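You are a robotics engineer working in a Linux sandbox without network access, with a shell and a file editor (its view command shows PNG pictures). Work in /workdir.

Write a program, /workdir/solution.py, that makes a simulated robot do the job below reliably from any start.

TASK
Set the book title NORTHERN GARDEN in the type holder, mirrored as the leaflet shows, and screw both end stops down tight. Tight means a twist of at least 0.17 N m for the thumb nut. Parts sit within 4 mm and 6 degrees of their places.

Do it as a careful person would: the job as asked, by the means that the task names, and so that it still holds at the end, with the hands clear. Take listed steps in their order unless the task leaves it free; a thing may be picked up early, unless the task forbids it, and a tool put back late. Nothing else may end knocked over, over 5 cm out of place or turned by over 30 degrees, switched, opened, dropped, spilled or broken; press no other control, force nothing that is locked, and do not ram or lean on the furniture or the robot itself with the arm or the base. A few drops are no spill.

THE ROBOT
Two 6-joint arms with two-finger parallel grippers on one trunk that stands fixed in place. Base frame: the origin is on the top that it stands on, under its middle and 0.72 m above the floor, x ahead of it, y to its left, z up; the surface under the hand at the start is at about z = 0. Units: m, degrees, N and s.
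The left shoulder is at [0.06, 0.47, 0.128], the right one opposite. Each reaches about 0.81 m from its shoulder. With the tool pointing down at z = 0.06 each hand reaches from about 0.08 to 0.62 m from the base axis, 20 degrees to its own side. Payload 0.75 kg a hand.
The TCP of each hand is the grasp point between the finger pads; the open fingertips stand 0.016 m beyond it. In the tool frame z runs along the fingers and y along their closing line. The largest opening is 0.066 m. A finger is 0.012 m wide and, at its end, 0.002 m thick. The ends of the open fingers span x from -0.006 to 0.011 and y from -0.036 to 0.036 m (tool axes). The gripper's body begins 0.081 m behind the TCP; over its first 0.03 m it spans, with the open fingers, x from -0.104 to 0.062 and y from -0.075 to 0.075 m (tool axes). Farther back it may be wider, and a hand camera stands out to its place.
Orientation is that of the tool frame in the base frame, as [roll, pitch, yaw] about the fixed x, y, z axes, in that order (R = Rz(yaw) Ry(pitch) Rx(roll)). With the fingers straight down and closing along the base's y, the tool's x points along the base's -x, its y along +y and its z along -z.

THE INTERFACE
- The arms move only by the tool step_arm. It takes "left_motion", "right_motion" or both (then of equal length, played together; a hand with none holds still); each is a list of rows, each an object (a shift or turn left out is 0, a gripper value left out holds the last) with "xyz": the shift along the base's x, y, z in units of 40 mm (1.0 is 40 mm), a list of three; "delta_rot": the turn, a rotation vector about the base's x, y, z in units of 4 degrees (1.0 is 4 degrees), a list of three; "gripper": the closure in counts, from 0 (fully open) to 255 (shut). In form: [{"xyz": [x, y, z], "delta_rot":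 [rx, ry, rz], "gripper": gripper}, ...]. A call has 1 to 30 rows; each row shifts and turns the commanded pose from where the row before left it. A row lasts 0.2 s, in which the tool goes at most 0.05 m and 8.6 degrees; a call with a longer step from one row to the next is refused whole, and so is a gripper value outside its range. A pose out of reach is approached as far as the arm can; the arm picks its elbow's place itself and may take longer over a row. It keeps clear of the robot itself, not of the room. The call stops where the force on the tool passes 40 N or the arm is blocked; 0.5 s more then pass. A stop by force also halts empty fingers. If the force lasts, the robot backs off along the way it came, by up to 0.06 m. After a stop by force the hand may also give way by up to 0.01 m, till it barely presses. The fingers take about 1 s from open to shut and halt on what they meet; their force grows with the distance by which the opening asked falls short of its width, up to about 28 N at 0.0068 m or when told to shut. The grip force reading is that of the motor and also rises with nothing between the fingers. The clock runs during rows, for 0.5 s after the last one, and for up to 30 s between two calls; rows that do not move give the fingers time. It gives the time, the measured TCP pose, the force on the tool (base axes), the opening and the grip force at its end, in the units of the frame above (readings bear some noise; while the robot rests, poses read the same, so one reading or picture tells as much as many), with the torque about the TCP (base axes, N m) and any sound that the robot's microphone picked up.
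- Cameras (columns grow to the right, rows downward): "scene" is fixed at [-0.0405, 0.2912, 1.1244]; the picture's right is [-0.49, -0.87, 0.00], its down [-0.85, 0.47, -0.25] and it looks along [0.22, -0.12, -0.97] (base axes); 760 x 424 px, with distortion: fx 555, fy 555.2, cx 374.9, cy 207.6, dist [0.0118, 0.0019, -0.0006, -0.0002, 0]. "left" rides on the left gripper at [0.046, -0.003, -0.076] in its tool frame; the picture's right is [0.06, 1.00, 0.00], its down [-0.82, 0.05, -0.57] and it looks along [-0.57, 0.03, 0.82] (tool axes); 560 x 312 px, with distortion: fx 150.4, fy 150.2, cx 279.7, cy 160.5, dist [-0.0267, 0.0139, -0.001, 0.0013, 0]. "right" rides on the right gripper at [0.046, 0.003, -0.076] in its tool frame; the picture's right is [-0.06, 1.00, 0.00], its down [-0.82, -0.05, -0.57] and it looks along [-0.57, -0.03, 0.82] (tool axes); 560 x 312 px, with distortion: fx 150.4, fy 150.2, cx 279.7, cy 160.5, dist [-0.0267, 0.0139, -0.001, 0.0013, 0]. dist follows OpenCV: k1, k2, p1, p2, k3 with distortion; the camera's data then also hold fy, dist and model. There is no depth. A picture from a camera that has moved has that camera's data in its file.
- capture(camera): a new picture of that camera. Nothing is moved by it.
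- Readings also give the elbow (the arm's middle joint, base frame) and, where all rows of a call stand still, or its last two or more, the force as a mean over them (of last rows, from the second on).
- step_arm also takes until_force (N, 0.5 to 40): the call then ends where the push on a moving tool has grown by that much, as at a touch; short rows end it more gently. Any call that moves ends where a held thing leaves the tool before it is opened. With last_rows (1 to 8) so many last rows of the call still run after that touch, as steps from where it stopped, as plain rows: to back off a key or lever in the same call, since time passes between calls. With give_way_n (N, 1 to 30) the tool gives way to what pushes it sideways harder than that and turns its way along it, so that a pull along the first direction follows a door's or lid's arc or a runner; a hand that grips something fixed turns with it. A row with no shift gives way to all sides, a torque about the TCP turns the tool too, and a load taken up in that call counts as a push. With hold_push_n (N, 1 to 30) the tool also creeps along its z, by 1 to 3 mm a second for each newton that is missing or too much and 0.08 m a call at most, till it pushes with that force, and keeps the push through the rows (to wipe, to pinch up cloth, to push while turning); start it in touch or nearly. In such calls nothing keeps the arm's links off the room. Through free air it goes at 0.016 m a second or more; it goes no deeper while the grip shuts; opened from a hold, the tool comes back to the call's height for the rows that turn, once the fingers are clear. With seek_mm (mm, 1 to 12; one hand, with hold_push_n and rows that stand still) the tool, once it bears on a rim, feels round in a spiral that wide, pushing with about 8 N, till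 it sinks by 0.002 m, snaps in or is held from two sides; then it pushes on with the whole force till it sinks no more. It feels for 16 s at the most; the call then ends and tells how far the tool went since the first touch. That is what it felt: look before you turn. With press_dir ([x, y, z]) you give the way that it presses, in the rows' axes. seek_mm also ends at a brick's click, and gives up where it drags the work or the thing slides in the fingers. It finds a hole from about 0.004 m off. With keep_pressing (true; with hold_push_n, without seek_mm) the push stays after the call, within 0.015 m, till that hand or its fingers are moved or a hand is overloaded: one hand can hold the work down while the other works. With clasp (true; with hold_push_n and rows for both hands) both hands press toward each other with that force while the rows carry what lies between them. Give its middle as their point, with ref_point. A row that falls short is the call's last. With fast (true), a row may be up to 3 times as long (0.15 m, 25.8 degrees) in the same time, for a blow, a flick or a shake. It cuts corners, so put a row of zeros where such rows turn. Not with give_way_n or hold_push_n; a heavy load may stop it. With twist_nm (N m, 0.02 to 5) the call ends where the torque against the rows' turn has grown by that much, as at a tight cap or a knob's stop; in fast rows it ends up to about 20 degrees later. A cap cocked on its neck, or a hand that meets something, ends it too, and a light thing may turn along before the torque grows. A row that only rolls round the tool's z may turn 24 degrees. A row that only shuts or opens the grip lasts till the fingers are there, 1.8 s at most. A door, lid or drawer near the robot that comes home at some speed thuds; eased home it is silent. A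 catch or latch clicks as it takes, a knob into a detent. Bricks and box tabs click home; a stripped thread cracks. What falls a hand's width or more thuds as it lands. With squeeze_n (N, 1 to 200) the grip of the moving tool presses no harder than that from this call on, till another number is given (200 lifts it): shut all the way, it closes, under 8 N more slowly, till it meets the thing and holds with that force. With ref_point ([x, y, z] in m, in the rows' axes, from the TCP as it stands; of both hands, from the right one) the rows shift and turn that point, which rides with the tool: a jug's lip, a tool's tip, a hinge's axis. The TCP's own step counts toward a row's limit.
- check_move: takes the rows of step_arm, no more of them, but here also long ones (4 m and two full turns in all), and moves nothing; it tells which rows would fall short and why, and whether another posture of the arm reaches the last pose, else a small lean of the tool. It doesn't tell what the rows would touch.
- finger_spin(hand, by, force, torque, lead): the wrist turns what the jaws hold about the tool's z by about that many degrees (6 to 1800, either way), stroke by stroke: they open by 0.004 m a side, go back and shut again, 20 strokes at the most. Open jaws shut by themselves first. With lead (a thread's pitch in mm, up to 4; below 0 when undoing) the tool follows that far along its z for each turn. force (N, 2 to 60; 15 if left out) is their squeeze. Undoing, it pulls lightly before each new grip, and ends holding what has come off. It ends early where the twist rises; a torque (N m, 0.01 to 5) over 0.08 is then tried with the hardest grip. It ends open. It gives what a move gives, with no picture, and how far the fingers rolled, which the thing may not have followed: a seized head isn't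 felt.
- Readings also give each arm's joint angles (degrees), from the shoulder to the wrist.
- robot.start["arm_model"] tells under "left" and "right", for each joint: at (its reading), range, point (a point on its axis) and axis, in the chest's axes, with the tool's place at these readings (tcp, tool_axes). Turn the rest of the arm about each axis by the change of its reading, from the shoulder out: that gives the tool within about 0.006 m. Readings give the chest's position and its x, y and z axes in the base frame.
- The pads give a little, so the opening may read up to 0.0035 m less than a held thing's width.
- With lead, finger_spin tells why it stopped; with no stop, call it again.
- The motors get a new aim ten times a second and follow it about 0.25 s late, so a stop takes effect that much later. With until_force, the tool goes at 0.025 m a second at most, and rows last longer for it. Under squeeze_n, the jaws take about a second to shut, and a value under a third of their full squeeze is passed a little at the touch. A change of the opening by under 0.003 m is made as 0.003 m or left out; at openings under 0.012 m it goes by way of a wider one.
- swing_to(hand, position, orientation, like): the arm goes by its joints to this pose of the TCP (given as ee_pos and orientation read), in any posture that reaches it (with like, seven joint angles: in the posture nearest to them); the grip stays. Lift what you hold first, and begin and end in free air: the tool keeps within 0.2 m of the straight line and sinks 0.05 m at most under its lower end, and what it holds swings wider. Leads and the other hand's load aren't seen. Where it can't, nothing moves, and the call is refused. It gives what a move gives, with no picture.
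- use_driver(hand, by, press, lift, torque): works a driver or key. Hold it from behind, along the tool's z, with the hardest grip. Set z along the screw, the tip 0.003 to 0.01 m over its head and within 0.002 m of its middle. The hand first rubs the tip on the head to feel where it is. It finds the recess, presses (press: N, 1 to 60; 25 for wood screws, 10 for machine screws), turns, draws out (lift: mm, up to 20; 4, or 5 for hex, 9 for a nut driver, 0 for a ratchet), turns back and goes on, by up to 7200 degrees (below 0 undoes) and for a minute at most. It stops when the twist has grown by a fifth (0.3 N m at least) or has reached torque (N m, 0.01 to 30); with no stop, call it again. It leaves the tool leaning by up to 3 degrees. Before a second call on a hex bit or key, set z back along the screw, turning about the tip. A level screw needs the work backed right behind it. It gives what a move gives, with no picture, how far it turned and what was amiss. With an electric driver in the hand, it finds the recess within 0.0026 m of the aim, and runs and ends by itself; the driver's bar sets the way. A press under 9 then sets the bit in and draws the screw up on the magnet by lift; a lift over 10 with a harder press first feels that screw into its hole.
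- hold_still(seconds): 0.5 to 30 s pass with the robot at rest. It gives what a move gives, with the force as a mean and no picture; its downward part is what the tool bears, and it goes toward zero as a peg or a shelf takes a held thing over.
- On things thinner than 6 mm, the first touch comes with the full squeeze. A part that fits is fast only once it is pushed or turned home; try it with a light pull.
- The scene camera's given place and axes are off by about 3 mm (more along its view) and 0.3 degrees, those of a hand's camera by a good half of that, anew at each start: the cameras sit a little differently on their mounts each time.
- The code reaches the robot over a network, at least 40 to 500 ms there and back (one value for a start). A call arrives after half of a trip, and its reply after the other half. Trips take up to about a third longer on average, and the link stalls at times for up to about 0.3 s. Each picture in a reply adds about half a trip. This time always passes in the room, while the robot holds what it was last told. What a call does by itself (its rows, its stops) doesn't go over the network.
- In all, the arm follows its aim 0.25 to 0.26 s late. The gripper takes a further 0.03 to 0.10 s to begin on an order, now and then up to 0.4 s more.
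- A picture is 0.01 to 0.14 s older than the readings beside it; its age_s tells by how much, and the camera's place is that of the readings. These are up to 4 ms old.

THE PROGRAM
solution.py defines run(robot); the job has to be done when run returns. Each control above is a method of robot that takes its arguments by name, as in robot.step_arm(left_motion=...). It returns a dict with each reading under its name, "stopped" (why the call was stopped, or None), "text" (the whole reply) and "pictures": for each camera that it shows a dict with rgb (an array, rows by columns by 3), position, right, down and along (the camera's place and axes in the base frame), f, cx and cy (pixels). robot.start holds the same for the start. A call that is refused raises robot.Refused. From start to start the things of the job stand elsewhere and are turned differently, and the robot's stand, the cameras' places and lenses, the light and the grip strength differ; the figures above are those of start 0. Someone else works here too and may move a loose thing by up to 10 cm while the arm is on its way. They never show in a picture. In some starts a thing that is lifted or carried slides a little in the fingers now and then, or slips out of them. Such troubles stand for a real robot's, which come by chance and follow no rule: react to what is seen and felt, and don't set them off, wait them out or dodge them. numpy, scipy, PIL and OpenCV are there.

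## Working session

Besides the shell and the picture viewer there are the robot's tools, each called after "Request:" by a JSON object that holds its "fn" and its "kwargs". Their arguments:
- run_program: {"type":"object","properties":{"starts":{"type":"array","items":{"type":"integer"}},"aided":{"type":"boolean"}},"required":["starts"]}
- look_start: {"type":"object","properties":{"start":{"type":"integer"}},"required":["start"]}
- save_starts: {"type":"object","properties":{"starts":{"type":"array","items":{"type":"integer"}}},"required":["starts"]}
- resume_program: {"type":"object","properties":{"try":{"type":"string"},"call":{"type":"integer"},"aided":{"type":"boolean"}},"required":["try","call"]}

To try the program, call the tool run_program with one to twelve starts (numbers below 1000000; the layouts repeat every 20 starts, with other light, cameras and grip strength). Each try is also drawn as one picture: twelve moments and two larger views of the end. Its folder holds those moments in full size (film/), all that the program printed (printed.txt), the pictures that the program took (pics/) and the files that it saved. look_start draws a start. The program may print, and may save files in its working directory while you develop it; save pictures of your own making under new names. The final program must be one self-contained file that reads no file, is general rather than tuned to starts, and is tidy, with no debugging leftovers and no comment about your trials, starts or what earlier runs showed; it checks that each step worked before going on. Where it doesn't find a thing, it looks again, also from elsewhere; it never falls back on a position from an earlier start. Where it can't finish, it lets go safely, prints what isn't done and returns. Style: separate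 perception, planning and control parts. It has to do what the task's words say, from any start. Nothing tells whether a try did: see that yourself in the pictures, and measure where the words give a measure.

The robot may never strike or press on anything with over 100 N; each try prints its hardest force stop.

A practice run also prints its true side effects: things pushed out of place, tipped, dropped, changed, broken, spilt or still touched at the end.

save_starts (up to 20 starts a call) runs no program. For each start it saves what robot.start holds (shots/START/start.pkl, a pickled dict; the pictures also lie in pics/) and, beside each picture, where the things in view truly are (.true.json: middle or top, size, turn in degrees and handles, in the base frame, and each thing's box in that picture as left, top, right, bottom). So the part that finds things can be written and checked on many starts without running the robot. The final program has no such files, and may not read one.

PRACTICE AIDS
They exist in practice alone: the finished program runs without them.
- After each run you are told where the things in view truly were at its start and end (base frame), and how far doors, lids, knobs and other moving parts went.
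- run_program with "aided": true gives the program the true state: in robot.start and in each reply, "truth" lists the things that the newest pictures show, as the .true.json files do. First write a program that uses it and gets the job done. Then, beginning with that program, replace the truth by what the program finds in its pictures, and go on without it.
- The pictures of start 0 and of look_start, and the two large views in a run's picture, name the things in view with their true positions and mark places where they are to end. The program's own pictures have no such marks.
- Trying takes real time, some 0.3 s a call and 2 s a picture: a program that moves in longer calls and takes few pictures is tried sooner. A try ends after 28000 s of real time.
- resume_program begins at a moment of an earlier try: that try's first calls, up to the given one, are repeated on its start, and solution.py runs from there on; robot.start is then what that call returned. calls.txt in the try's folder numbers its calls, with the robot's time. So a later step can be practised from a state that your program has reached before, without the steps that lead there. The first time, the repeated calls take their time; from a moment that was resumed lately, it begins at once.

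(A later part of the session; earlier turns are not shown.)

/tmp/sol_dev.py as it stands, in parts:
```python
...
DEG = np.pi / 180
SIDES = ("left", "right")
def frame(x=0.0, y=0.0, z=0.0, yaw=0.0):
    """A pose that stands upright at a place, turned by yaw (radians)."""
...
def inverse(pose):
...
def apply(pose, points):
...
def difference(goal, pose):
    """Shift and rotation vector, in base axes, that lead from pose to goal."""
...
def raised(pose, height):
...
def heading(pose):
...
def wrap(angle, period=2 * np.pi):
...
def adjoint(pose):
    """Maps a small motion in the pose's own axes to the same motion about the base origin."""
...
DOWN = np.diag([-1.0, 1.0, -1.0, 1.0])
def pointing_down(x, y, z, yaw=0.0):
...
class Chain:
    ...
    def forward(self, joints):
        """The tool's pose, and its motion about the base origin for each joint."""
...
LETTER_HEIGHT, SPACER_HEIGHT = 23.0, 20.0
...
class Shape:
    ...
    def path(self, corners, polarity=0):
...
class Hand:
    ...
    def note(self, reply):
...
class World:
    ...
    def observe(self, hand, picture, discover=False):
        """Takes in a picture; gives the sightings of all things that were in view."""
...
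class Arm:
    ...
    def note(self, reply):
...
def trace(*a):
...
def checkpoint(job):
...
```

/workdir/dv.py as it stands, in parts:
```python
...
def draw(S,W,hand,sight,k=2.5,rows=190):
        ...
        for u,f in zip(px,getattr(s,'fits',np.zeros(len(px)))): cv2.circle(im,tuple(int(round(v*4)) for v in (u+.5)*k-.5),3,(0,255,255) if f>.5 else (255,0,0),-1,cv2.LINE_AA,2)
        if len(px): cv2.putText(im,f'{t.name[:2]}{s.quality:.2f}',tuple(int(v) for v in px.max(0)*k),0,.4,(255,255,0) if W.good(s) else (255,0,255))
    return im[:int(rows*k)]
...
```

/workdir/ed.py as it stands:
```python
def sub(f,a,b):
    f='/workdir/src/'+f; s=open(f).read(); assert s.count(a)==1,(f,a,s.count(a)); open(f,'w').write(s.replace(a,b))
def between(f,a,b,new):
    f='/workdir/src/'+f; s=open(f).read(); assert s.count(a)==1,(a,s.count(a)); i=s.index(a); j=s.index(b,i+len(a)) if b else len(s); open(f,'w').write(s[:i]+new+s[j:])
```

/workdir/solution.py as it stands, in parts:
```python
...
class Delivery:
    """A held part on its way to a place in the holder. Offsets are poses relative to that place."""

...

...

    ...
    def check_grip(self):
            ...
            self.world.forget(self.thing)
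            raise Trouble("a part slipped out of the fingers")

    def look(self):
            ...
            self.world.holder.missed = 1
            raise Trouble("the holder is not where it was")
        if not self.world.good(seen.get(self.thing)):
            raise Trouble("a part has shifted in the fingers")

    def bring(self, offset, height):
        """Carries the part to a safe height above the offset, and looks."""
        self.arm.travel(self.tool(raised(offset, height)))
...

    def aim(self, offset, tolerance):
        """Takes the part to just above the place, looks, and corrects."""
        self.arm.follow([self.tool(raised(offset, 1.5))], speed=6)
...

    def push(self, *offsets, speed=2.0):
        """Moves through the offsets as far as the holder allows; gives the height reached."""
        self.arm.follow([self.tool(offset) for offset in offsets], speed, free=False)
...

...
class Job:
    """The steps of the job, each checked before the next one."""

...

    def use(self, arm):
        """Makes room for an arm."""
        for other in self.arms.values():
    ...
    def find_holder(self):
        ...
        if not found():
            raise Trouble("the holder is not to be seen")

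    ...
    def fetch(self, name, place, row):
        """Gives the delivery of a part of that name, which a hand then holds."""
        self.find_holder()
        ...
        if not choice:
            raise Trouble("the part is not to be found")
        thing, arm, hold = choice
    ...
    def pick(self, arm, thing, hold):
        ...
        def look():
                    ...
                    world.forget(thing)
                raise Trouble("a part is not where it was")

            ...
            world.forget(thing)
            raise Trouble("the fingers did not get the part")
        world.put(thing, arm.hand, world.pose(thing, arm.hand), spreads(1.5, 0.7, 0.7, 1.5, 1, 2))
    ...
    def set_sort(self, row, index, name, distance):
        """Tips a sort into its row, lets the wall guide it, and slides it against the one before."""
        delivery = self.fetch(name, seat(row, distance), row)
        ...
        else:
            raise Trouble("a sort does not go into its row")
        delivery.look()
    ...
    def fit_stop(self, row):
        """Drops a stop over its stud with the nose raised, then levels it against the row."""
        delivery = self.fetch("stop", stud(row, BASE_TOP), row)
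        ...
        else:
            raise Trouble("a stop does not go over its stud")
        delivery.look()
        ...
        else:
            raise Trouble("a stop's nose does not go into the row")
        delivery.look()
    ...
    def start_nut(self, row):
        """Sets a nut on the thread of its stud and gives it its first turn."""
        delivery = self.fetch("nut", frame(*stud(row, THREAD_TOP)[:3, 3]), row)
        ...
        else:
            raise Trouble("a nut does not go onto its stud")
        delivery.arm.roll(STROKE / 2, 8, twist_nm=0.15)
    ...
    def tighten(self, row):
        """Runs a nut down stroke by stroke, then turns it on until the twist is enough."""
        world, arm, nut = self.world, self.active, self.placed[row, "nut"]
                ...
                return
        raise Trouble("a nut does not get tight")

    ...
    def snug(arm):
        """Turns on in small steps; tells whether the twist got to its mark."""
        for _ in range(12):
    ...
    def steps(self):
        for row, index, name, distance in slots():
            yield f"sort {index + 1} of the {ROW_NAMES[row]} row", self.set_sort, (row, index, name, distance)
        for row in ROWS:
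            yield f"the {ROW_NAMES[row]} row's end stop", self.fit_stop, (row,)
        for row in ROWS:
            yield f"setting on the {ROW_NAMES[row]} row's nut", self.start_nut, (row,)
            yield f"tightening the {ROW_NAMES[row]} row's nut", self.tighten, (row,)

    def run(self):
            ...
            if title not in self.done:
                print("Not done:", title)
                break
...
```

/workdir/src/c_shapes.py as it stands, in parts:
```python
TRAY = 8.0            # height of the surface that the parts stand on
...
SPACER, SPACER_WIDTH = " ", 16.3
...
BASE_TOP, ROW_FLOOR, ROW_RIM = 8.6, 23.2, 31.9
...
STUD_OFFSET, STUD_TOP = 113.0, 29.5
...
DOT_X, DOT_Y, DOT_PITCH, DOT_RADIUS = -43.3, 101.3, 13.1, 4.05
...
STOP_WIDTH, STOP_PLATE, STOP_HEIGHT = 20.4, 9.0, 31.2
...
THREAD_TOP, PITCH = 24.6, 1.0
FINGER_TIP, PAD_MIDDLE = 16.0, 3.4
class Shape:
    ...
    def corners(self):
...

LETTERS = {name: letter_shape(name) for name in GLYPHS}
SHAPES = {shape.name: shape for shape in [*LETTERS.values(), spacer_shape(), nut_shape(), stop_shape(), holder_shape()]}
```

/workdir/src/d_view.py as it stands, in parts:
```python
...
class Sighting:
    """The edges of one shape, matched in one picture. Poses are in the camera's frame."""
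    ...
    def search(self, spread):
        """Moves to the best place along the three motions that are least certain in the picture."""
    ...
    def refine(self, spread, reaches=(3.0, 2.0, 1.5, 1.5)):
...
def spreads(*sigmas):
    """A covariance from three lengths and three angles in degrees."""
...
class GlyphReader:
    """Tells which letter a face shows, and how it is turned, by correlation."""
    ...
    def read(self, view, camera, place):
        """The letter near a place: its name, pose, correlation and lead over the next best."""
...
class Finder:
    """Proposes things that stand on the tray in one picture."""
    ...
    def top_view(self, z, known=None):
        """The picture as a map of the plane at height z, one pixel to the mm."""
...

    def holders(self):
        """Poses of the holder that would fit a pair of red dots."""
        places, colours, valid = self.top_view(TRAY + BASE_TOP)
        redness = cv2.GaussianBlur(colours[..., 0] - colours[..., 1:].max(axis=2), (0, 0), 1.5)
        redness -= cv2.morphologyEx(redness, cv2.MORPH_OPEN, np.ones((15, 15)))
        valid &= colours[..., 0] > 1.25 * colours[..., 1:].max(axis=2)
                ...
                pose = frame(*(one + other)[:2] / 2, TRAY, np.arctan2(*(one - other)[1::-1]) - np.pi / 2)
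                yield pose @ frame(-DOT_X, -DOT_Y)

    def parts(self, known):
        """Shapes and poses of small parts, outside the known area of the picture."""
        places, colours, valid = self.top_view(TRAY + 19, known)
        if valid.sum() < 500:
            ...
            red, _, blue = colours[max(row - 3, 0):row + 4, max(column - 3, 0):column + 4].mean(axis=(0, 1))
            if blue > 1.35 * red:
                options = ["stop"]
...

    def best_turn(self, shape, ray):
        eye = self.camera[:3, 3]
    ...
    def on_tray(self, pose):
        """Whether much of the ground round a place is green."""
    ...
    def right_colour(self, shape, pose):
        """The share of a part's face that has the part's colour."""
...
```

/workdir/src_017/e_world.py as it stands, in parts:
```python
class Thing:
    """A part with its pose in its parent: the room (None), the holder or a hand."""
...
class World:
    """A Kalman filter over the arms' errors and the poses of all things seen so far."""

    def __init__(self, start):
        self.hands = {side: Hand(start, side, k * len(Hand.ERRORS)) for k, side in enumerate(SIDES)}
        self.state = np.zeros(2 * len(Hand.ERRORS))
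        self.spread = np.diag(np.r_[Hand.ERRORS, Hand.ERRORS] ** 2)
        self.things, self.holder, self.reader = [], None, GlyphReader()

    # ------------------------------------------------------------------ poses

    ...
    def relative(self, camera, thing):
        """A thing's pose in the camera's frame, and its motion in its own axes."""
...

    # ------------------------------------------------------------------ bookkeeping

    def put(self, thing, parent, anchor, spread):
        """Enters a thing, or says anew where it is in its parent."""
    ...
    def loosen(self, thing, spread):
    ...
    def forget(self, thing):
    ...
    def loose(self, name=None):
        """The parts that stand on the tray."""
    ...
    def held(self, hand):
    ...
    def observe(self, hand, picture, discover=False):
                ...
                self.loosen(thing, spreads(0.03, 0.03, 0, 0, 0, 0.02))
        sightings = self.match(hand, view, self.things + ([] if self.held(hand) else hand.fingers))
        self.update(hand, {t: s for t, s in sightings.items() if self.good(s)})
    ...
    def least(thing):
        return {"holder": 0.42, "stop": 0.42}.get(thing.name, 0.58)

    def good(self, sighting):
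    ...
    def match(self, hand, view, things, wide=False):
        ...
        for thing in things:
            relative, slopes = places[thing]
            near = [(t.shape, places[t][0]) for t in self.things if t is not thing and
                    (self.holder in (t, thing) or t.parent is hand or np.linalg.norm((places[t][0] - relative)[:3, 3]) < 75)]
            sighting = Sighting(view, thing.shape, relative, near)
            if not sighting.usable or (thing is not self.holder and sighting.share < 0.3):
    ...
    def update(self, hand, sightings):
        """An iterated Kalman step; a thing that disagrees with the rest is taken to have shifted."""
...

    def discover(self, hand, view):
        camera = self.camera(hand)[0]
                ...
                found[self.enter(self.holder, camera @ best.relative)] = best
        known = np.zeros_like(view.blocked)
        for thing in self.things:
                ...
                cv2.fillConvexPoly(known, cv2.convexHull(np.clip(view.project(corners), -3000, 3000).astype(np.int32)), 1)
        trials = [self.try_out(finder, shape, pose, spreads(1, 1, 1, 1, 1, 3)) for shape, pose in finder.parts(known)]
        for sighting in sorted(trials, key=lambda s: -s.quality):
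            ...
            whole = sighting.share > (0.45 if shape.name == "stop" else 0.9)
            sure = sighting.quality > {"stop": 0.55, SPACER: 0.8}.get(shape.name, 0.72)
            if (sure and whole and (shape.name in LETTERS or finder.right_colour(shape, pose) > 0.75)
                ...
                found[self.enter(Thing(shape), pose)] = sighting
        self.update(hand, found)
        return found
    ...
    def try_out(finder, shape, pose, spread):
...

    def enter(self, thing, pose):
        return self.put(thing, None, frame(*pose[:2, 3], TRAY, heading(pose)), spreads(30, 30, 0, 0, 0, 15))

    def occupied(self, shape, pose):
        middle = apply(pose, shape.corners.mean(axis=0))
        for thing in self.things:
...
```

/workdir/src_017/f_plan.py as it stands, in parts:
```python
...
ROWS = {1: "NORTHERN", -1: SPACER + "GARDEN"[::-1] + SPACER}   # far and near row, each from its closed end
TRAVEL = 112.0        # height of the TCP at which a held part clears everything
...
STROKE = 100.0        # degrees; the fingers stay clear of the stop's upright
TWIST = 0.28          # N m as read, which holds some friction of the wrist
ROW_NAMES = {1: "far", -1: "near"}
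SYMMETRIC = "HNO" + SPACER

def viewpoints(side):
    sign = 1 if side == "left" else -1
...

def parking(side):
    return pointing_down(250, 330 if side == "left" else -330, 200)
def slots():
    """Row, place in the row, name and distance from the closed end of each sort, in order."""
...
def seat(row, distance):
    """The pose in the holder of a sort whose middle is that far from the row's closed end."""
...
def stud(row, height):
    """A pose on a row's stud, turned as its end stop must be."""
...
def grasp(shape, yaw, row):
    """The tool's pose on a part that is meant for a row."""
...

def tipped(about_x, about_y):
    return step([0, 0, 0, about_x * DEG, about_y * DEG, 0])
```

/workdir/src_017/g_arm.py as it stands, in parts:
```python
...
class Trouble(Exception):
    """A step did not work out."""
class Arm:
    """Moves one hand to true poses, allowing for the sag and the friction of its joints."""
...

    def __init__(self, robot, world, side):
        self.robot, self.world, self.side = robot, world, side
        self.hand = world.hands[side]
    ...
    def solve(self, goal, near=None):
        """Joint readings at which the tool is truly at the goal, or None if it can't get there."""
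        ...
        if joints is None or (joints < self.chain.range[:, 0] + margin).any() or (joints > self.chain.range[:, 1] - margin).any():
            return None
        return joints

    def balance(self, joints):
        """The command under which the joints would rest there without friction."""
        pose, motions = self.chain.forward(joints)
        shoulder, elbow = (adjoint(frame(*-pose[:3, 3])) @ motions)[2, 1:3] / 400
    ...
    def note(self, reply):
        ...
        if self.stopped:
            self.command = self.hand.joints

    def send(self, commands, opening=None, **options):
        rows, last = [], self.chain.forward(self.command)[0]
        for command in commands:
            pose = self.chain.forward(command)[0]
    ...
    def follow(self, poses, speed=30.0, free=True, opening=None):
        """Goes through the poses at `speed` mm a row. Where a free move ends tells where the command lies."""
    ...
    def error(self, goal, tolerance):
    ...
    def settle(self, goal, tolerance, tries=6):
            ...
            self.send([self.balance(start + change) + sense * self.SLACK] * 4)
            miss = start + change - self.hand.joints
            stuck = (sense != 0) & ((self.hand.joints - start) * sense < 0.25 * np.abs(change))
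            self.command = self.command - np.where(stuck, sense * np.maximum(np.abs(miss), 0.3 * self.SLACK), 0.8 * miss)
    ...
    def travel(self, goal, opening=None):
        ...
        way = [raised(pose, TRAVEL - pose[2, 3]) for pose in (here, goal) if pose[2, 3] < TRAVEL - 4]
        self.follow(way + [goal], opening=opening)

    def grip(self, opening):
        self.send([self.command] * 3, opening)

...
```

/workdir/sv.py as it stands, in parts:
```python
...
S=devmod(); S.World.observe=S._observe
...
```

```bash
cd /workdir && export OMP_NUM_THREADS=1 OPENBLAS_NUM_THREADS=1; python - <<'E'
from ed import *
# ---- world
sub('e_world.py','''        self.things, self.holder, self.reader = [], None, GlyphReader()
''','''        self.things, self.holder, self.reader = [], None, GlyphReader()
        self.ground = []    # places at which parts were seen standing
''')
sub('e_world.py','''    # ------------------------------------------------------------------ bookkeeping
''','''    def doubt(self, camera, thing):
        """How uncertain a thing's place is, as seen from the camera."""
        slopes = self.relative(camera, thing)[1][:2]
        return np.sqrt(np.linalg.eigvalsh(slopes @ self.spread @ slopes.T)[-1])

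    def room(self, points, without=None):
        """The distance from each point to the nearest thing that is not in a hand."""
        room = np.full(np.shape(points)[:-1], np.inf)
        for thing in self.things:
            if thing is not without and not isinstance(thing.parent, Hand):
                own = apply(inverse(self.pose(thing)), points)
                for low, high in thing.shape.boxes:
                    room = np.minimum(room, np.linalg.norm(own - np.clip(own, low, high), axis=-1))
        return room

    # ------------------------------------------------------------------ bookkeeping
''')
sub('e_world.py','''        sightings = self.match(hand, view, self.things + (''','''        if self.holder is None or self.holder.missed or self.doubt(self.camera(hand), self.holder) > self.VAGUE:
            self.spot_holder(hand, view)
        sightings = self.match(hand, view, self.things + (''')
sub('e_world.py','''    def __init__(self, start):
        self.hands =''','''    VAGUE = 6.0    # a thing whose place is less certain than this could be taken for another

    def __init__(self, start):
        self.hands =''')
sub('e_world.py','''"stop": 0.42}.get(thing.name, 0.58)''','''"stop": 0.42}.get(thing.name, 0.53)''')
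sub('e_world.py','''            relative, slopes = places[thing]
''','''            relative, slopes = places[thing]
            if self.doubt(camera, thing) > self.VAGUE:
                continue
''')
between('e_world.py','''    def discover(self, hand, view):''','''        known = np.zeros_like''','''    def spot_holder(self, hand, view):
        """Looks for the holder anywhere in the picture, by way of its dots."""
        finder = Finder(view, self.camera(hand)[0], self.reader)
        lever = adjoint(frame(DOT_X, DOT_Y))
        spread = lever @ spreads(2, 2, 10, 2.5, 2.5, 3.5) @ lever.T
        trials = [self.try_out(finder, SHAPES["holder"], pose, spread) for pose in finder.holders()]
        best = max((s for s in trials if s.quality > 0.5 and s.share > 0.25), key=lambda s: s.quality, default=None)
        if best is not None:
            if self.holder is None or self.holder.missed:
                self.holder = self.enter(self.holder or Thing(SHAPES["holder"]), finder.camera @ best.relative)
            self.update(hand, {self.holder: best})

    def discover(self, hand, view):
        """Enters the parts in the picture that are not known yet."""
        camera = self.camera(hand)[0]
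        finder, found = Finder(view, camera, self.reader), {}
        doubts = {thing: self.doubt(self.camera(hand), thing) for thing in self.loose()}
''')
between('e_world.py','''            sure = sighting.quality''','''        self.update(hand, found)''','''            sure = sighting.quality > {"stop": 0.5, SPACER: 0.7}.get(shape.name, 0.68)
            twin = any(thing.name == shape.name and np.linalg.norm((self.pose(thing) - pose)[:2, 3]) < 3 * doubt
                       for thing, doubt in doubts.items())
            if (sure and whole and not twin and (shape.name in LETTERS or finder.right_colour(shape, pose) > 0.75)
                    and finder.on_tray(pose) and self.room(apply(pose, (*shape.corners.mean(axis=0)[:2], 4))) > 6):
                found[self.enter(Thing(shape), pose)] = sighting
                self.ground.append(pose[:2, 3])
''')
between('e_world.py','''
    def occupied(''',None,'')

# ---- shapes
sub('c_shapes.py','''LETTERS = {''','''def finger_bulk(opening):
    """Points on the lower part of both fingers, in the tool frame."""
    sections = ((-1.5, 8.4, 0, FINGER_TIP), (-1.5, 8.4, 2, FINGER_TIP), (-5, 10, 5.5, 7), (-8, 11.5, 9.5, -1), (-14, 15, 18, -18))
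    return np.array([(x, sign * (opening / 2 + y), z) for first, last, y, z in sections
                     for x in np.linspace(first, last, 3) for sign in (1, -1)])


LETTERS = {''')

# ---- plan
between('f_plan.py','def viewpoints(side):','def parking(','''def viewpoints(side, sweep):
    """Poses from which a hand's camera covers its half of the table; each sweep has other ones."""
    sign = 1 if side == "left" else -1
    x, y, z = ((0, 0, 120), (-25, 60, 100), (20, -45, 105))[sweep % 3]
    grid = [(240, 30), (300, 40), (360, 50), (360, 280), (300, 280), (240, 280), (180, 280), (180, 90)]
    return [pointing_down(x + along, sign * (y + across), z) for along, across in grid]


''')
sub('f_plan.py','''def tipped(''','''def widest_opening(world, thing, tool, grip):
    """How far the jaws can open at a grasp without meeting another thing; 0 if there is no room."""
    return next((grip + extra for extra in (16, 11, 6) if world.room(apply(tool, finger_bulk(grip + extra)), thing).min() > 2), 0)


def free_places(world, thing):
    """Places on the tray, among the parts that were seen there, with plenty of room for a part."""
    hull = cv2.convexHull(np.array(world.ground, np.float32))
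    left, top, width, height = cv2.boundingRect(hull)
    places = np.array([(x, y, TRAY + 4) for x in range(left, left + width, 10) for y in range(top, top + height, 10)
                       if cv2.pointPolygonTest(hull, (x, y), False) >= 0])
    radius = np.linalg.norm(np.ptp(thing.shape.corners, axis=0)[:2]) / 2
    return places[world.room(places, thing) > radius + 14, :2]


def tipped(''')

# ---- arm
sub('g_arm.py','''            return None
        return joints

    def balance''','''            return None
        wrist = apply(self.chain.forward(joints)[0], (0, 0, -self.WRIST))
        forearm = np.linspace(self.chain.shoulder[:2], wrist[:2], 20)
        return joints if np.linalg.norm(forearm, axis=1).min() > self.TRUNK else None

    def balance''')
sub('g_arm.py','''
    def __init__(self, robot, world, side):''','''    WRIST, TRUNK = 200.0, 171.0    # the wrist's distance behind the TCP, and the least from the base axis

    def __init__(self, robot, world, side):''')
sub('g_arm.py','''            self.command = self.hand.joints

''','''            self.command = self.hand.joints
        elif "out of reach" in reply["text"]:
            self.command, self.stopped = self.balance(self.hand.joints), "out of reach"

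''')
sub('g_arm.py','''            miss = start + change - self.hand.joints
''','''            if self.stopped or self.hand.force[2] > 18:
                return False
            miss = start + change - self.hand.joints
''')
sub('g_arm.py','''        self.follow(way + [goal], opening=opening)
''','''        self.follow(way + [goal], opening=opening)
        if self.stopped:
            raise Trouble("the arm was stopped on its way: " + self.stopped)
''')
E
cat > src/h_job.py <<'E'


class Delivery:
    """A held part on its way to a place in the holder. Offsets are poses relative to that place."""

    def __init__(self, arm, thing, place):
        self.arm, self.world, self.thing, self.place = arm, arm.world, thing, place

    def tool(self, offset):
        return self.world.pose(self.world.holder) @ self.place @ offset @ self.world.pose(self.arm.hand, self.thing)

    @property
    def offset(self):
        return inverse(self.place) @ self.world.pose(self.thing, self.world.holder)

    def check_grip(self):
        if self.arm.hand.opening < self.thing.shape.grip - 4:
            raise Trouble("a part slipped out of the fingers")

    def look(self):
        self.check_grip()
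        seen = self.arm.look()
        trace("  look", *(f"{t.name[:2]}{s.quality:.2f}" for t, s in seen.items() if t in (self.thing, self.world.holder)), difference(self.world.pose(self.thing, self.arm.hand), self.thing.anchor) / [1, 1, 1, DEG, DEG, DEG])
        if not self.world.good(seen.get(self.world.holder)):
            self.world.holder.missed = 1
            raise Trouble("the holder is not where it was")
        if not self.world.good(seen.get(self.thing)):
            raise Trouble("a part has shifted in the fingers")

    def bring(self, offset, height):
        """Carries the part to a safe height above the offset, and looks."""
        self.arm.travel(self.tool(raised(offset, height)))
        self.look()
        self.arm.settle(self.tool(raised(offset, height - 3)), (2, 2, 6, 1, 1, 1.5))

    def aim(self, offset, tolerance):
        """Takes the part to just above the place, looks, and corrects."""
        self.arm.follow([self.tool(raised(offset, 1.5))], speed=6)
        self.look()
        self.arm.settle(self.tool(offset), tolerance, tries=8)
        self.report("aimed")
        return np.abs(self.arm.error(self.tool(offset), tolerance)).max() < 2

    def push(self, *offsets, speed=2.0):
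        """Moves through the offsets as far as the holder allows; gives the height reached."""
        self.arm.follow([self.tool(offset) for offset in offsets], speed, free=False)
        self.check_grip()
        self.world.loosen(self.world.holder, spreads(0.5, 0.5, 0, 0, 0, 0.25))
        self.world.loosen(self.thing, spreads(0.1, 0.3, 0.3, 1, 0.3, 0.3))
        self.report("pushed")
        return self.offset[2, 3]

    def lift(self, height):
        self.arm.follow([raised(self.arm.pose, height - self.offset[2, 3])], speed=5)

    def release(self, anchor, spread):
        self.arm.follow([raised(self.arm.pose, 0.3)], free=False, opening=self.thing.shape.grip + 10)
        self.world.put(self.thing, self.world.holder, anchor, spread)

    def report(self, tag):
        trace(" ", tag, difference(self.offset, np.eye(4)) / [1, 1, 1, DEG, DEG, DEG], self.arm.hand.force, self.arm.stopped)


class Job:
    """The steps of the job, each checked before the next one."""

    def __init__(self, robot):
        self.world = World(robot.start)
        self.arms = {side: Arm(robot, self.world, side) for side in SIDES}
        self.active, self.placed, self.done, self.sweeps = None, {}, set(), 0

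    def use(self, arm):
        """Makes room for an arm."""
        for other in self.arms.values():
            if other is not arm and self.active in (None, other):
                other.travel(parking(other.side))
        self.active = arm
        return arm

    # ------------------------------------------------------------------ finding

    def survey(self, until=lambda: False):
        self.sweeps += 1
        for side in sorted(SIDES, key=lambda side: self.arms[side] is not self.active):
            arm = self.use(self.arms[side])
            for pose in viewpoints(side, self.sweeps - 1):
                if arm.reaches(pose):
                    arm.travel(pose, opening=66)
                    arm.look(discover=True)
                    if until():
                        return

    def find_holder(self):
        def found():
            return self.world.holder is not None and not self.world.holder.missed

        if not found():
            self.survey(found)
        if not found():
            raise Trouble("the holder is not to be seen")

    def routes(self, shape, start, goal, holds):
        """The arms and grasps that can take a part from one pose to another, each with its cost."""
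        for arm, hold in itertools.product(self.arms.values(), holds):
            tools = [start @ hold, goal @ hold]
            if all(arm.reaches(tool) for tool in tools):
                reach = sum(np.linalg.norm(tool[:2, 3] - arm.chain.shoulder[:2]) for tool in tools)
                yield reach + 100 * abs(arm.solve(tools[1])[5]) + 60 * (arm is not self.active), arm, hold

    def choose(self, name, goal, row):
        """The part, arm and grasp that serve best to bring a part of that name to the goal."""
        world, options = self.world, []
        for thing in world.loose(name):
            turn = wrap(heading(goal) - heading(world.pose(thing)))
            if name == "nut" or (name in SYMMETRIC and abs(turn) > 90 * DEG):
                world.turn(thing, turn if name == "nut" else np.pi)
            holds = [hold for hold in (grasp(thing.shape, yaw, row) for yaw in (90 * DEG, -90 * DEG))
                     if widest_opening(world, thing, world.pose(thing) @ hold, thing.shape.grip)]
            options += [(cost, thing, arm, hold) for cost, arm, hold in self.routes(thing.shape, world.pose(thing), goal, holds)]
        return min(options, key=lambda option: option[0])[1:] if options else None

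    # ------------------------------------------------------------------ taking

    def fetch(self, name, place, row):
        """Gives the delivery of a part of that name, which a hand then holds."""
        world = self.world
        self.find_holder()
        if not world.loose(name):
            self.survey(lambda: world.loose(name))
        if not world.loose(name):
            raise Trouble("the part is not to be found")
        if not self.choose(name, world.pose(world.holder) @ place, row):
            self.relay(name, world.pose(world.holder) @ place, row)
        choice = self.choose(name, world.pose(world.holder) @ place, row)
        if not choice:
            raise Trouble("the part is out of reach")
        thing, arm, hold = choice
        trace("---", name, arm.side, world.pose(thing)[:2, 3])
        self.pick(self.use(arm), thing, hold, thing.shape.grip)
        return Delivery(arm, thing, place)

    def relay(self, name, goal, row):
        """Moves a part that no arm can take straight to its goal to a better place."""
        world = self.world
        shoulders = np.array([arm.chain.shoulder[:2] for arm in self.arms.values()])
        for thing in sorted(world.loose(name), key=lambda thing: np.linalg.norm((world.pose(thing) - goal)[:2, 3])):
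            shape, start = thing.shape, world.pose(thing)
            grips = {yaw: shape.grip if yaw % 180 or name == "nut" else getattr(shape, "width", 0) for yaw in (90, -90, 0, 180)}
            places = free_places(world, thing)
            stretch = np.linalg.norm(places[:, None] - shoulders, axis=2).max(axis=1)
            for place, (yaw, grip) in itertools.product(places[np.argsort(stretch)[:12]], grips.items()):
                hold = grasp(shape, yaw * DEG, row if yaw % 180 else 0)
                stand = frame(*place, TRAY, heading(goal)) @ frame(*-shape.corners.mean(axis=0)[:2])
                options = list(self.routes(shape, start, stand, [hold]))
                if options and grip and widest_opening(world, thing, start @ hold, grip):
                    arm = self.use(min(options, key=lambda option: option[0])[1])
                    trace("--- relay", name, arm.side, start[:2, 3], place)
                    self.pick(arm, thing, hold, grip)
                    self.put_down(arm, stand)
                    return

    def pick(self, arm, thing, hold, grip):
        world = self.world
        depth = thing.shape.height + FINGER_TIP - hold[2, 3]
        opening = widest_opening(world, thing, world.pose(thing) @ hold, grip)

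        def look():
            name = thing.name
            if not world.good(arm.look(discover=True).get(thing)) or thing.name != name:
                if thing.name == name and thing.slot is not None:
                    world.forget(thing)
                raise Trouble("a part is not where it was")

        arm.travel(raised(world.pose(thing) @ hold, depth + 14), opening=opening)
        look()
        if np.abs(arm.error(raised(world.pose(thing) @ hold, depth + 12), (2, 2, 7, 1, 1, 2))).max() > 1:
            arm.settle(raised(world.pose(thing) @ hold, depth + 9), (2, 2, 7, 1, 1, 2))
            look()
        if widest_opening(world, thing, world.pose(thing) @ hold, grip) < opening:
            raise Trouble("another part is in the fingers' way")
        arm.follow([world.pose(thing) @ hold], speed=6)
        arm.settle(world.pose(thing) @ hold, (1.0, 2, 1.2, 1, 1, 2), tries=3)
        trace("  grasp", arm.error(world.pose(thing) @ hold, [1] * 6))
        arm.grip(0)
        if abs(arm.hand.opening + 1 - grip) > 2:
            trace("width", arm.hand.opening)
            arm.grip(opening)
            world.forget(thing)
            raise Trouble("the fingers did not get the part")
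        world.put(thing, arm.hand, world.pose(thing, arm.hand), spreads(1.5, 0.7, 0.7, 1.5, 1, 2))

    def put_down(self, arm, stand=None):
        """Stands the held part on the tray, at the nearest free place unless one is given."""
        world, thing = self.world, self.world.held(arm.hand)
        hold = world.pose(arm.hand, thing)
        if stand is None:
            places = free_places(world, thing)
            stands = (frame(*place, TRAY, heading(world.pose(thing))) @ frame(*-thing.shape.corners.mean(axis=0)[:2])
                      for place in places[np.argsort(np.linalg.norm(places - arm.chain.shoulder[:2], axis=1)
                                                     + 2 * np.linalg.norm(places - arm.pose[:2, 3], axis=1))])
            stand = next((stand for stand in stands if arm.reaches(stand @ hold)), None)
            if stand is None:
                raise Trouble("there is no room to put a part down")
        arm.travel(raised(stand, 35) @ hold)
        arm.look()
        hold = world.pose(arm.hand, thing)
        arm.follow([raised(stand, 4) @ hold], speed=6)
        arm.follow([raised(stand, -1.5) @ hold], speed=2, free=False)
        pose = world.pose(thing)
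        arm.follow([raised(arm.pose, 0.3)], free=False, opening=arm.hand.opening + 12)
        world.put(thing, None, frame(*pose[:2, 3], TRAY, heading(pose)), spreads(2, 2, 0, 0, 0, 4))
        arm.follow([raised(arm.pose, 30)], speed=8)
        arm.look(discover=True)

    def recover(self):
        """After a trouble: frees the hand, and looks at where it is."""
        world, arm = self.world, self.active
        thing = world.held(arm.hand)
        if thing and arm.hand.opening < 8:
            world.forget(thing)
        if world.held(arm.hand):
            arm.follow([raised(arm.pose, max(TRAVEL - arm.pose[2, 3], 0))], speed=8)
            self.put_down(arm)
        else:
            arm.follow([raised(arm.pose, max(TRAVEL - arm.pose[2, 3], 0))], speed=8)
            arm.grip(66)
            arm.look(discover=True)

    # ------------------------------------------------------------------ the steps

    def set_sort(self, row, index, name, distance):
        """Tips a sort into its row, lets the wall guide it, and slides it against the one before."""
        delivery = self.fetch(name, seat(row, distance), row)
        before = self.placed.get((row, index - 1))

        def at(across, gap, height, tilt=0):
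            return frame(across, row * gap, height) @ tipped(0, -tilt)

        def clearance():
            return 3.5 + (row * (self.world.pose(before, self.world.holder)[1, 3] - before.anchor[1, 3]) if before else 0)

        sides = [side for side in (-1, 1) if delivery.arm.reaches(delivery.tool(at(4 * side, 4, 14, 11 * side)))] or [-1]
        delivery.bring(at(2.5 * sides[0], clearance(), 14, 8 * sides[0]), 20)
        for side in (sides * 4)[:4]:
            if not delivery.aim(at(2.5 * side, clearance(), 14, 8 * side), (1.3, 1.2, 2, 1, 1, 0.8)):
                continue
            gap = clearance() - 0.5
            if delivery.push(at(2.5 * side, gap, 5.5, 8 * side), at(-1.7 * side, gap, 4, 6 * side), at(-0.7 * side, gap, 1)) < 6:
                break
            delivery.lift(14)
        else:
            raise Trouble("a sort does not go into its row")
        delivery.look()
        for extra in (0, 1, 2):
            if delivery.push(at(0, -1.5 - extra, 1), at(0, -1.5 - extra, -1.5 - extra)) < 2.2 and row * delivery.offset[1, 3] < 1.2:
                break
        delivery.release(delivery.place, spreads(0.4, 1.0, 0, 0, 0, 1))
        self.placed[row, index] = delivery.thing
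        self.inspect(delivery, 25)

    def inspect(self, delivery, height):
        arm = delivery.arm
        arm.follow([raised(arm.pose, height)], speed=8)
        seen = arm.look()
        delivery.report("left")
        trace("  quality", seen[delivery.thing].quality if delivery.thing in seen else None, self.world.pose(self.world.holder)[:2, 3], heading(self.world.pose(self.world.holder)) / DEG)

    def fit_stop(self, row):
        """Drops a stop over its stud with the nose raised, then levels it against the row."""
        delivery = self.fetch("stop", stud(row, BASE_TOP), row)
        top = STUD_TOP - BASE_TOP

        def at(back, height, tilt=0, yaw=0):
            return frame(0, back, height, yaw * DEG) @ tipped(-tilt, 0)

        delivery.bring(at(0, top + 3, 4), 17)
        for back in (0.3, 0.3, 1, -0.5, 0.5):
            if not delivery.aim(at(back, top + 3, 4), (0.6, 0.5, 1.5, 1, 1, 0.5)):
                continue
            if delivery.push(at(back, top - 4, 4)) < top - 2.2 or delivery.push(at(1, top - 6, 4)) < top - 3:
                break
            delivery.lift(top + 3)
        else:
            raise Trouble("a stop does not go over its stud")
        delivery.look()
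        for yaw in (0, 2, -2, 0):
            if delivery.push(at(1, min(delivery.offset[2, 3], top - 8), 3, yaw), at(1, 3, 1, -yaw)) < 6.5:
                break
        else:
            raise Trouble("a stop's nose does not go into the row")
        delivery.look()
        for extra in (0, 1.5):
            if delivery.push(at(0, 1), at(0, -1.5 - extra)) < 2:
                break
        delivery.release(delivery.place, spreads(0.6, 0.6, 0.3, 0, 0, 1.5))
        self.placed[row, "stop"] = delivery.thing
        self.inspect(delivery, 35)

    def start_nut(self, row):
        """Sets a nut on the thread of its stud and gives it its first turn."""
        delivery = self.fetch("nut", frame(*stud(row, THREAD_TOP)[:3, 3]), row)
        top = STUD_TOP - THREAD_TOP
        delivery.bring(frame(z=top + 2), 20)
        for x, y in ((0, 0), (0, 0), (0, 0.6), (0, -0.6), (0.6, 0), (-0.6, 0), (0, 0)):
            if not delivery.aim(frame(x, y, top + 2), (0.4, 0.4, 1.0, 1, 1, 4)):
                continue
            delivery.push(frame(x, y, top - 2.5), speed=1)
            if delivery.push(frame(x, y, max(delivery.offset[2, 3] - 4.5, -1.5)), speed=1) < 2:
                break
            delivery.lift(top + 2)
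        else:
            raise Trouble("a nut does not go onto its stud")
        delivery.arm.roll(STROKE / 2, 8, twist_nm=0.15)
        delivery.release(delivery.place, spreads(0.3, 0.3, 2, 0, 0, 0))
        self.placed[row, "nut"] = delivery.thing

    def tighten(self, row):
        """Runs a nut down stroke by stroke, then turns it on until the twist is enough."""
        world, arm, nut = self.world, self.active, self.placed[row, "nut"]
        across = min((90 * DEG, -90 * DEG), key=lambda yaw: abs(wrap(heading(world.pose(arm.hand, world.holder) @ DOWN) - yaw)))
        seated = BASE_TOP + STOP_PLATE
        for stroke in range(60):
            turn = wrap(heading(world.pose(arm.hand, world.holder) @ DOWN) - across) / DEG - STROKE / 2
            arm.roll(turn, 22, opening=nut.shape.grip + 7)
            if stroke % 3 == 0:
                world.loosen(nut, spreads(0, 0, 0.8, 0, 0, 0))
                world.loosen(world.holder, spreads(1, 1, 0, 0, 0, 0.6))
                seen = arm.look()
                trace("  nut", world.pose(nut, world.holder)[:3, 3], seen[nut].quality if nut in seen else None, seen[world.holder].quality if world.holder in seen else None, world.pose(world.holder)[:2, 3])
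                height = world.pose(nut, world.holder)[2, 3]
            goal = world.pose(world.holder) @ frame(*stud(row, max(height, seated))[:3, 3]) @ grasp(nut.shape, across + STROKE / 2 * DEG, row)
            arm.settle(goal, (1, 1, 1.3, 1, 1, 6), tries=4)
            arm.roll(STROKE, 8, opening=0, sink=0.5, twist_nm=0.15)
            trace("   ", stroke, arm.error(goal, [1] * 6)[:5], arm.hand.force, arm.hand.torque[2], arm.hand.opening, arm.stopped and arm.stopped[30:70])
            height -= PITCH * STROKE / 360
            if arm.stopped and self.snug(arm) and height < seated + 1.5:
                arm.grip(nut.shape.grip + 7)
                arm.follow([raised(arm.pose, 35)], speed=8)
                return
        raise Trouble("a nut does not get tight")

    @staticmethod
    def snug(arm):
        """Turns on in small steps; tells whether the twist got to its mark."""
        for _ in range(12):
            arm.roll(3, 3)
            twist = [arm.hand.torque[2]]
            if twist[0] > TWIST - 0.05:
                for _ in range(2):
                    arm.send([arm.command])
                    twist.append(arm.hand.torque[2])
            trace("    twist", *twist)
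            if np.mean(twist) > TWIST:
                return True
        return False

    def steps(self):
        for row, index, name, distance in slots():
            yield f"sort {index + 1} of the {ROW_NAMES[row]} row", self.set_sort, (row, index, name, distance)
        for row in ROWS:
            yield f"the {ROW_NAMES[row]} row's end stop", self.fit_stop, (row,)
        for row in ROWS:
            yield f"setting on the {ROW_NAMES[row]} row's nut", self.start_nut, (row,)
            yield f"tightening the {ROW_NAMES[row]} row's nut", self.tighten, (row,)

    def run(self):
        if self.world.holder is None:
            self.survey()
        for title, action, arguments in self.steps():
            for attempt in range(4):
                if title not in self.done:
                    checkpoint(self)
                    try:
                        if attempt:
                            self.recover()
                        action(*arguments)
                        self.done.add(title)
                    except Trouble as trouble:
                        trace("TROUBLE", title, trouble)
                        print("TROUBLE", title, trouble)
            if title not in self.done:
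                print("Not done:", title)
                self.recover()
                break
        for arm in self.arms.values():
            arm.travel(parking(arm.side))


def run(robot):
    Job(robot).run()
E
python - <<'E'
from ed import *
sub('g_arm.py','''    def balance(self''','''    def reaches(self, goal):
        """Whether the tool can get to the goal from above."""
        return all(self.solve(raised(goal, height)) is not None for height in (0, max(TRAVEL - goal[2, 3], 0)))

    def balance(self''')
E
time python sv.py '017*' '013*'
```

```text
017_start0 16s scale 1.000 err 0.9 yaw 3.8 missing [(' ', (240, 200)), (' ', (175, 300))] extra []
017_start1 14s scale 1.003 err 0.8 yaw 1.6 missing [] extra [('stop', array([325.,  36.]))]
017_start13 12s scale 1.000 err 1.0 yaw 2.6 missing [(' ', (240, 200)), (' ', (175, 300))] extra []
017_start4 15s scale 1.002 err 0.5 yaw 1.9 missing [(' ', (240, 200)), (' ', (175, 300))] extra []
017_start5 13s scale 1.003 err 0.5 yaw 2.0 missing [(' ', (240, 200)), (' ', (175, 300))] extra []
017_start6 11s scale 1.002 err 0.4 yaw 1.3 missing [(' ', (240, 200)), (' ', (175, 300))] extra []
017_start7 14s scale 0.993 err 3.3 yaw 1.8 missing [(' ', (240, 200)), (' ', (175, 300))] extra []
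017_start8 14s scale 1.010 err 7.0 yaw 2.7 missing [(' ', (240, 200)), (' ', (175, 300))] extra []
013_start1 15s scale 1.006 err 2.1 yaw 1.0 missing [] extra []
013_start2 14s scale 1.005 err 2.4 yaw 2.6 missing [(' ', (240, 200))] extra []
013_start3 13s scale 1.001 err 0.8 yaw 2.0 missing [(' ', (240, 200)), (' ', (175, 300))] extra []
real	1m24.244s
user	2m31.677s
sys	0m1.661s
```

```bash
cd /workdir && export OMP_NUM_THREADS=1 OPENBLAS_NUM_THREADS=1; cat > /tmp/sp3.py <<'E'
import sys; sys.path.insert(0,'/workdir')
from sv import *
T=S.World.try_out
def tr(finder,shape,pose,spread):
    s=T(finder,shape,pose,spread); p=finder.camera@s.relative
    if min(np.linalg.norm(p[:2,3]-q) for q in TR[' '])<25: print('   ',repr(shape.name),pose[:2,3].round(),round(np.degrees(S.heading(pose))),'->',p[:3,3].round(),f'q{s.quality:.2f} sh{s.share:.2f} g{s.grain:.2f}',hasattr(shape,'face') and finder.right_colour(shape,p),finder.on_tray(p))
    return s
S.World.try_out=staticmethod(tr)
for run in sys.argv[1:]:
    st,P=pictures(run,6); W=S.World(st)
    for n,side,p,r in P:
        print(run,n); hand=W.hands[side]; hand.note(r); s=W.observe(hand,p,discover=True); print('      ',[(round(s[t].quality,2) if t in s else None) for t in W.loose(' ')])
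E
python /tmp/sp3.py 017_start0 017_start4
```

```text
017_start0 3
       []
017_start0 5
       []
017_start0 7
    'P' [187. 285.] 120 -> [187. 286.   8.] q0.21 sh1.00 g1.65 False True
       []
017_start0 9
       []
017_start0 11
    'P' [247. 199.] -53 -> [248. 199.   8.] q0.23 sh1.00 g2.43 False True
       []
017_start0 13
       []
017_start4 3
       []
017_start4 5
    'P' [234. 201.] 120 -> [234. 201.   8.] q0.20 sh1.00 g1.95 False True
       []
017_start4 7
    'P' [177. 295.] 120 -> [177. 295.   8.] q0.20 sh1.00 g1.68 False True
    ' ' [232. 178.] 40 -> [232. 178.   8.] q0.00 sh0.32 g2.04 0.0 True
       []
017_start4 9
       []
017_start4 11
    'P' [245. 204.] -53 -> [246. 204.   8.] q0.27 sh1.00 g2.48 False True
       []
017_start4 13
       []
```

```bash
cd /workdir && export OMP_NUM_THREADS=1 OPENBLAS_NUM_THREADS=1; python - <<'E'
from ed import *
between('d_view.py','''    def parts(self, known):''','''        places, colours, valid = self.top_view(TRAY + 19''','''    def attempt(self, shape, pose, spread):
        """The sighting of a shape that is supposed to be near a pose."""
        sighting = Sighting(self.view, shape, self.back @ pose)
        for scale in (1.0, 0.3):
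            if sighting.usable:
                sighting.search(spread * scale)
                sighting = Sighting(self.view, shape, sighting.relative)
        return sighting.refine(spread) if sighting.usable else sighting

    def parts(self, known):
        """Sightings of small parts, outside the known area of the picture."""
''')
between('d_view.py','''            if blue > 1.35 * red:''','''    def best_turn(''','''            found = []
            if blue < 1.35 * red:
                place = eye + ray * (TRAY + LETTER_HEIGHT - eye[2]) / ray[2]
                name, pose, score, _ = self.reader.read(self.view, self.camera, place)
                if score > 0.65:
                    name, pose, score, _ = self.reader.read(self.view, self.camera, apply(pose, (0, 0, LETTER_HEIGHT)))
                found = self.confirmed(LETTERS[name], pose) if score > 0.8 else []
            if not found:
                for name in (SPACER, "nut") if blue < 1.35 * red else ("stop",):
                    found += self.confirmed(SHAPES[name], self.best_turn(SHAPES[name], ray))
            yield from found

    def confirmed(self, shape, pose):
        """The sighting of a proposed part, in a list that is empty if edges or colours speak against it."""
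        sighting = self.attempt(shape, pose, spreads(1, 1, 1, 1, 1, 3))
        pose = self.camera @ sighting.relative
        whole = sighting.share > (0.45 if shape.name == "stop" else 0.9)
        sure = whole and sighting.quality > (0.5 if shape.name == "stop" else 0.7)
        return [sighting] if sure and (shape.name in LETTERS or self.right_colour(shape, pose) > 0.75) and self.on_tray(pose) else []

''')
between('d_view.py','''    def holders(self):''','''        places, colours, valid = self.top_view(TRAY + BASE''','''    def holders(self):
        """Sightings of the holder at the poses that would fit a pair of red dots."""
        lever = adjoint(frame(DOT_X, DOT_Y))
        spread = lever @ spreads(2, 2, 10, 2.5, 2.5, 3.5) @ lever.T
''')
sub('d_view.py','''                yield pose @ frame(-DOT_X, -DOT_Y)''','''                yield self.attempt(SHAPES["holder"], pose @ frame(-DOT_X, -DOT_Y), spread)''')
between('e_world.py','''        lever = adjoint(frame(DOT_X''','''        if best is not None''','''        best = max((s for s in finder.holders() if s.quality > 0.5 and s.share > 0.25), key=lambda s: s.quality, default=None)
''')
between('e_world.py','''        trials = [self.try_out(finder, shape''','''                found[self.enter''','''        for sighting in sorted(finder.parts(known), key=lambda s: -s.quality):
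            shape, pose = sighting.shape, camera @ sighting.relative
            twin = any(thing.name == shape.name and np.linalg.norm((self.pose(thing) - pose)[:2, 3]) < 3 * doubt
                       for thing, doubt in doubts.items())
            if not twin and self.room(apply(pose, (*shape.corners.mean(axis=0)[:2], 4))) > 6:
''')
between('e_world.py','''    @staticmethod
    def try_out''','''    def enter(''','')
E
time python sv.py '017*' '013*'; python sv.py 017_start1; python sv.py 017_start8
```

```text
017_start0 20s scale 0.999 err 0.9 yaw 3.8 missing [(' ', (175, 300))] extra []
017_start1 18s scale 1.002 err 1.7 yaw 1.4 missing [] extra [('stop', array([324.,  36.]))]
017_start13 16s scale 1.000 err 0.9 yaw 2.6 missing [(' ', (175, 300))] extra []
017_start4 20s scale 1.001 err 0.6 yaw 2.0 missing [(' ', (175, 300))] extra []
017_start5 17s scale 1.002 err 0.6 yaw 2.0 missing [] extra []
017_start6 15s scale 1.002 err 0.4 yaw 1.4 missing [(' ', (175, 300))] extra [('stop', array([330.,  37.]))]
017_start7 18s scale 0.993 err 3.1 yaw 1.8 missing [(' ', (175, 300))] extra []
017_start8 17s scale 1.012 err 6.4 yaw 2.9 missing [(' ', (175, 300))] extra []
013_start1 18s scale 1.006 err 2.1 yaw 1.0 missing [] extra []
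013_start2 18s scale 1.005 err 2.4 yaw 1.8 missing [] extra []
013_start3 15s scale 1.000 err 0.8 yaw 1.9 missing [(' ', (175, 300))] extra []
3 l +E96 +A92
5 l E95 +R97 +_96 +B95 +N89
7 l E95 R95 B97 N94 +ho86 +C96 +N95 +R95 +_87
9 l ho84 C94 N91 R88 _95 N97
11 l E95 A78 R85 _95 B93 N81 ho79 C83 N82 _95 +D93 +st91 +st87 +st69
13 l E92 A88 ho57 st83 st78 st56 +nu98 +nu97
16 r +R91 +F78
18 r R96 F97 +P97 +E95 +N93
20 r E92 N94 +G95 +T94 +O94 +H88
22 r F93 E94 N89 G96 T95 O97 H88
24 r R96 P96 E96 N89 G90 T96 O95
26 r R96 F89
017_start1 18s scale 1.002 err 1.7 yaw 1.4 missing [] extra [('stop', array([324.,  36.]))]
3 l +E92
5 l E96 +R95 +B94 +N83
7 l E72 R92 B88 N85 +ho67 +C95 +R95 +N82
9 l R79 N65 ho74 C96 R72 N83 B89 +st76
11 l E90 R80 B88 N75 ho70 st71 +D94 +_80 +st64
13 l E89 ho60 st69 st65 +nu94 +nu87 +A83
16 r +R94 +F85
18 r R93 F96 +N93 +P92 +E76
20 r R91 N91 E96 +O97 +T95 +H94 +G92
22 r O96 T97 H76 G90
24 r R93 N81 P90 E86 O76 T92 G79
26 r R92 F85
017_start8 14s scale 1.012 err 6.4 yaw 2.9 missing [(' ', (175, 300))] extra []
real	1m44.337s
user	3m8.657s
sys	0m1.785s
```

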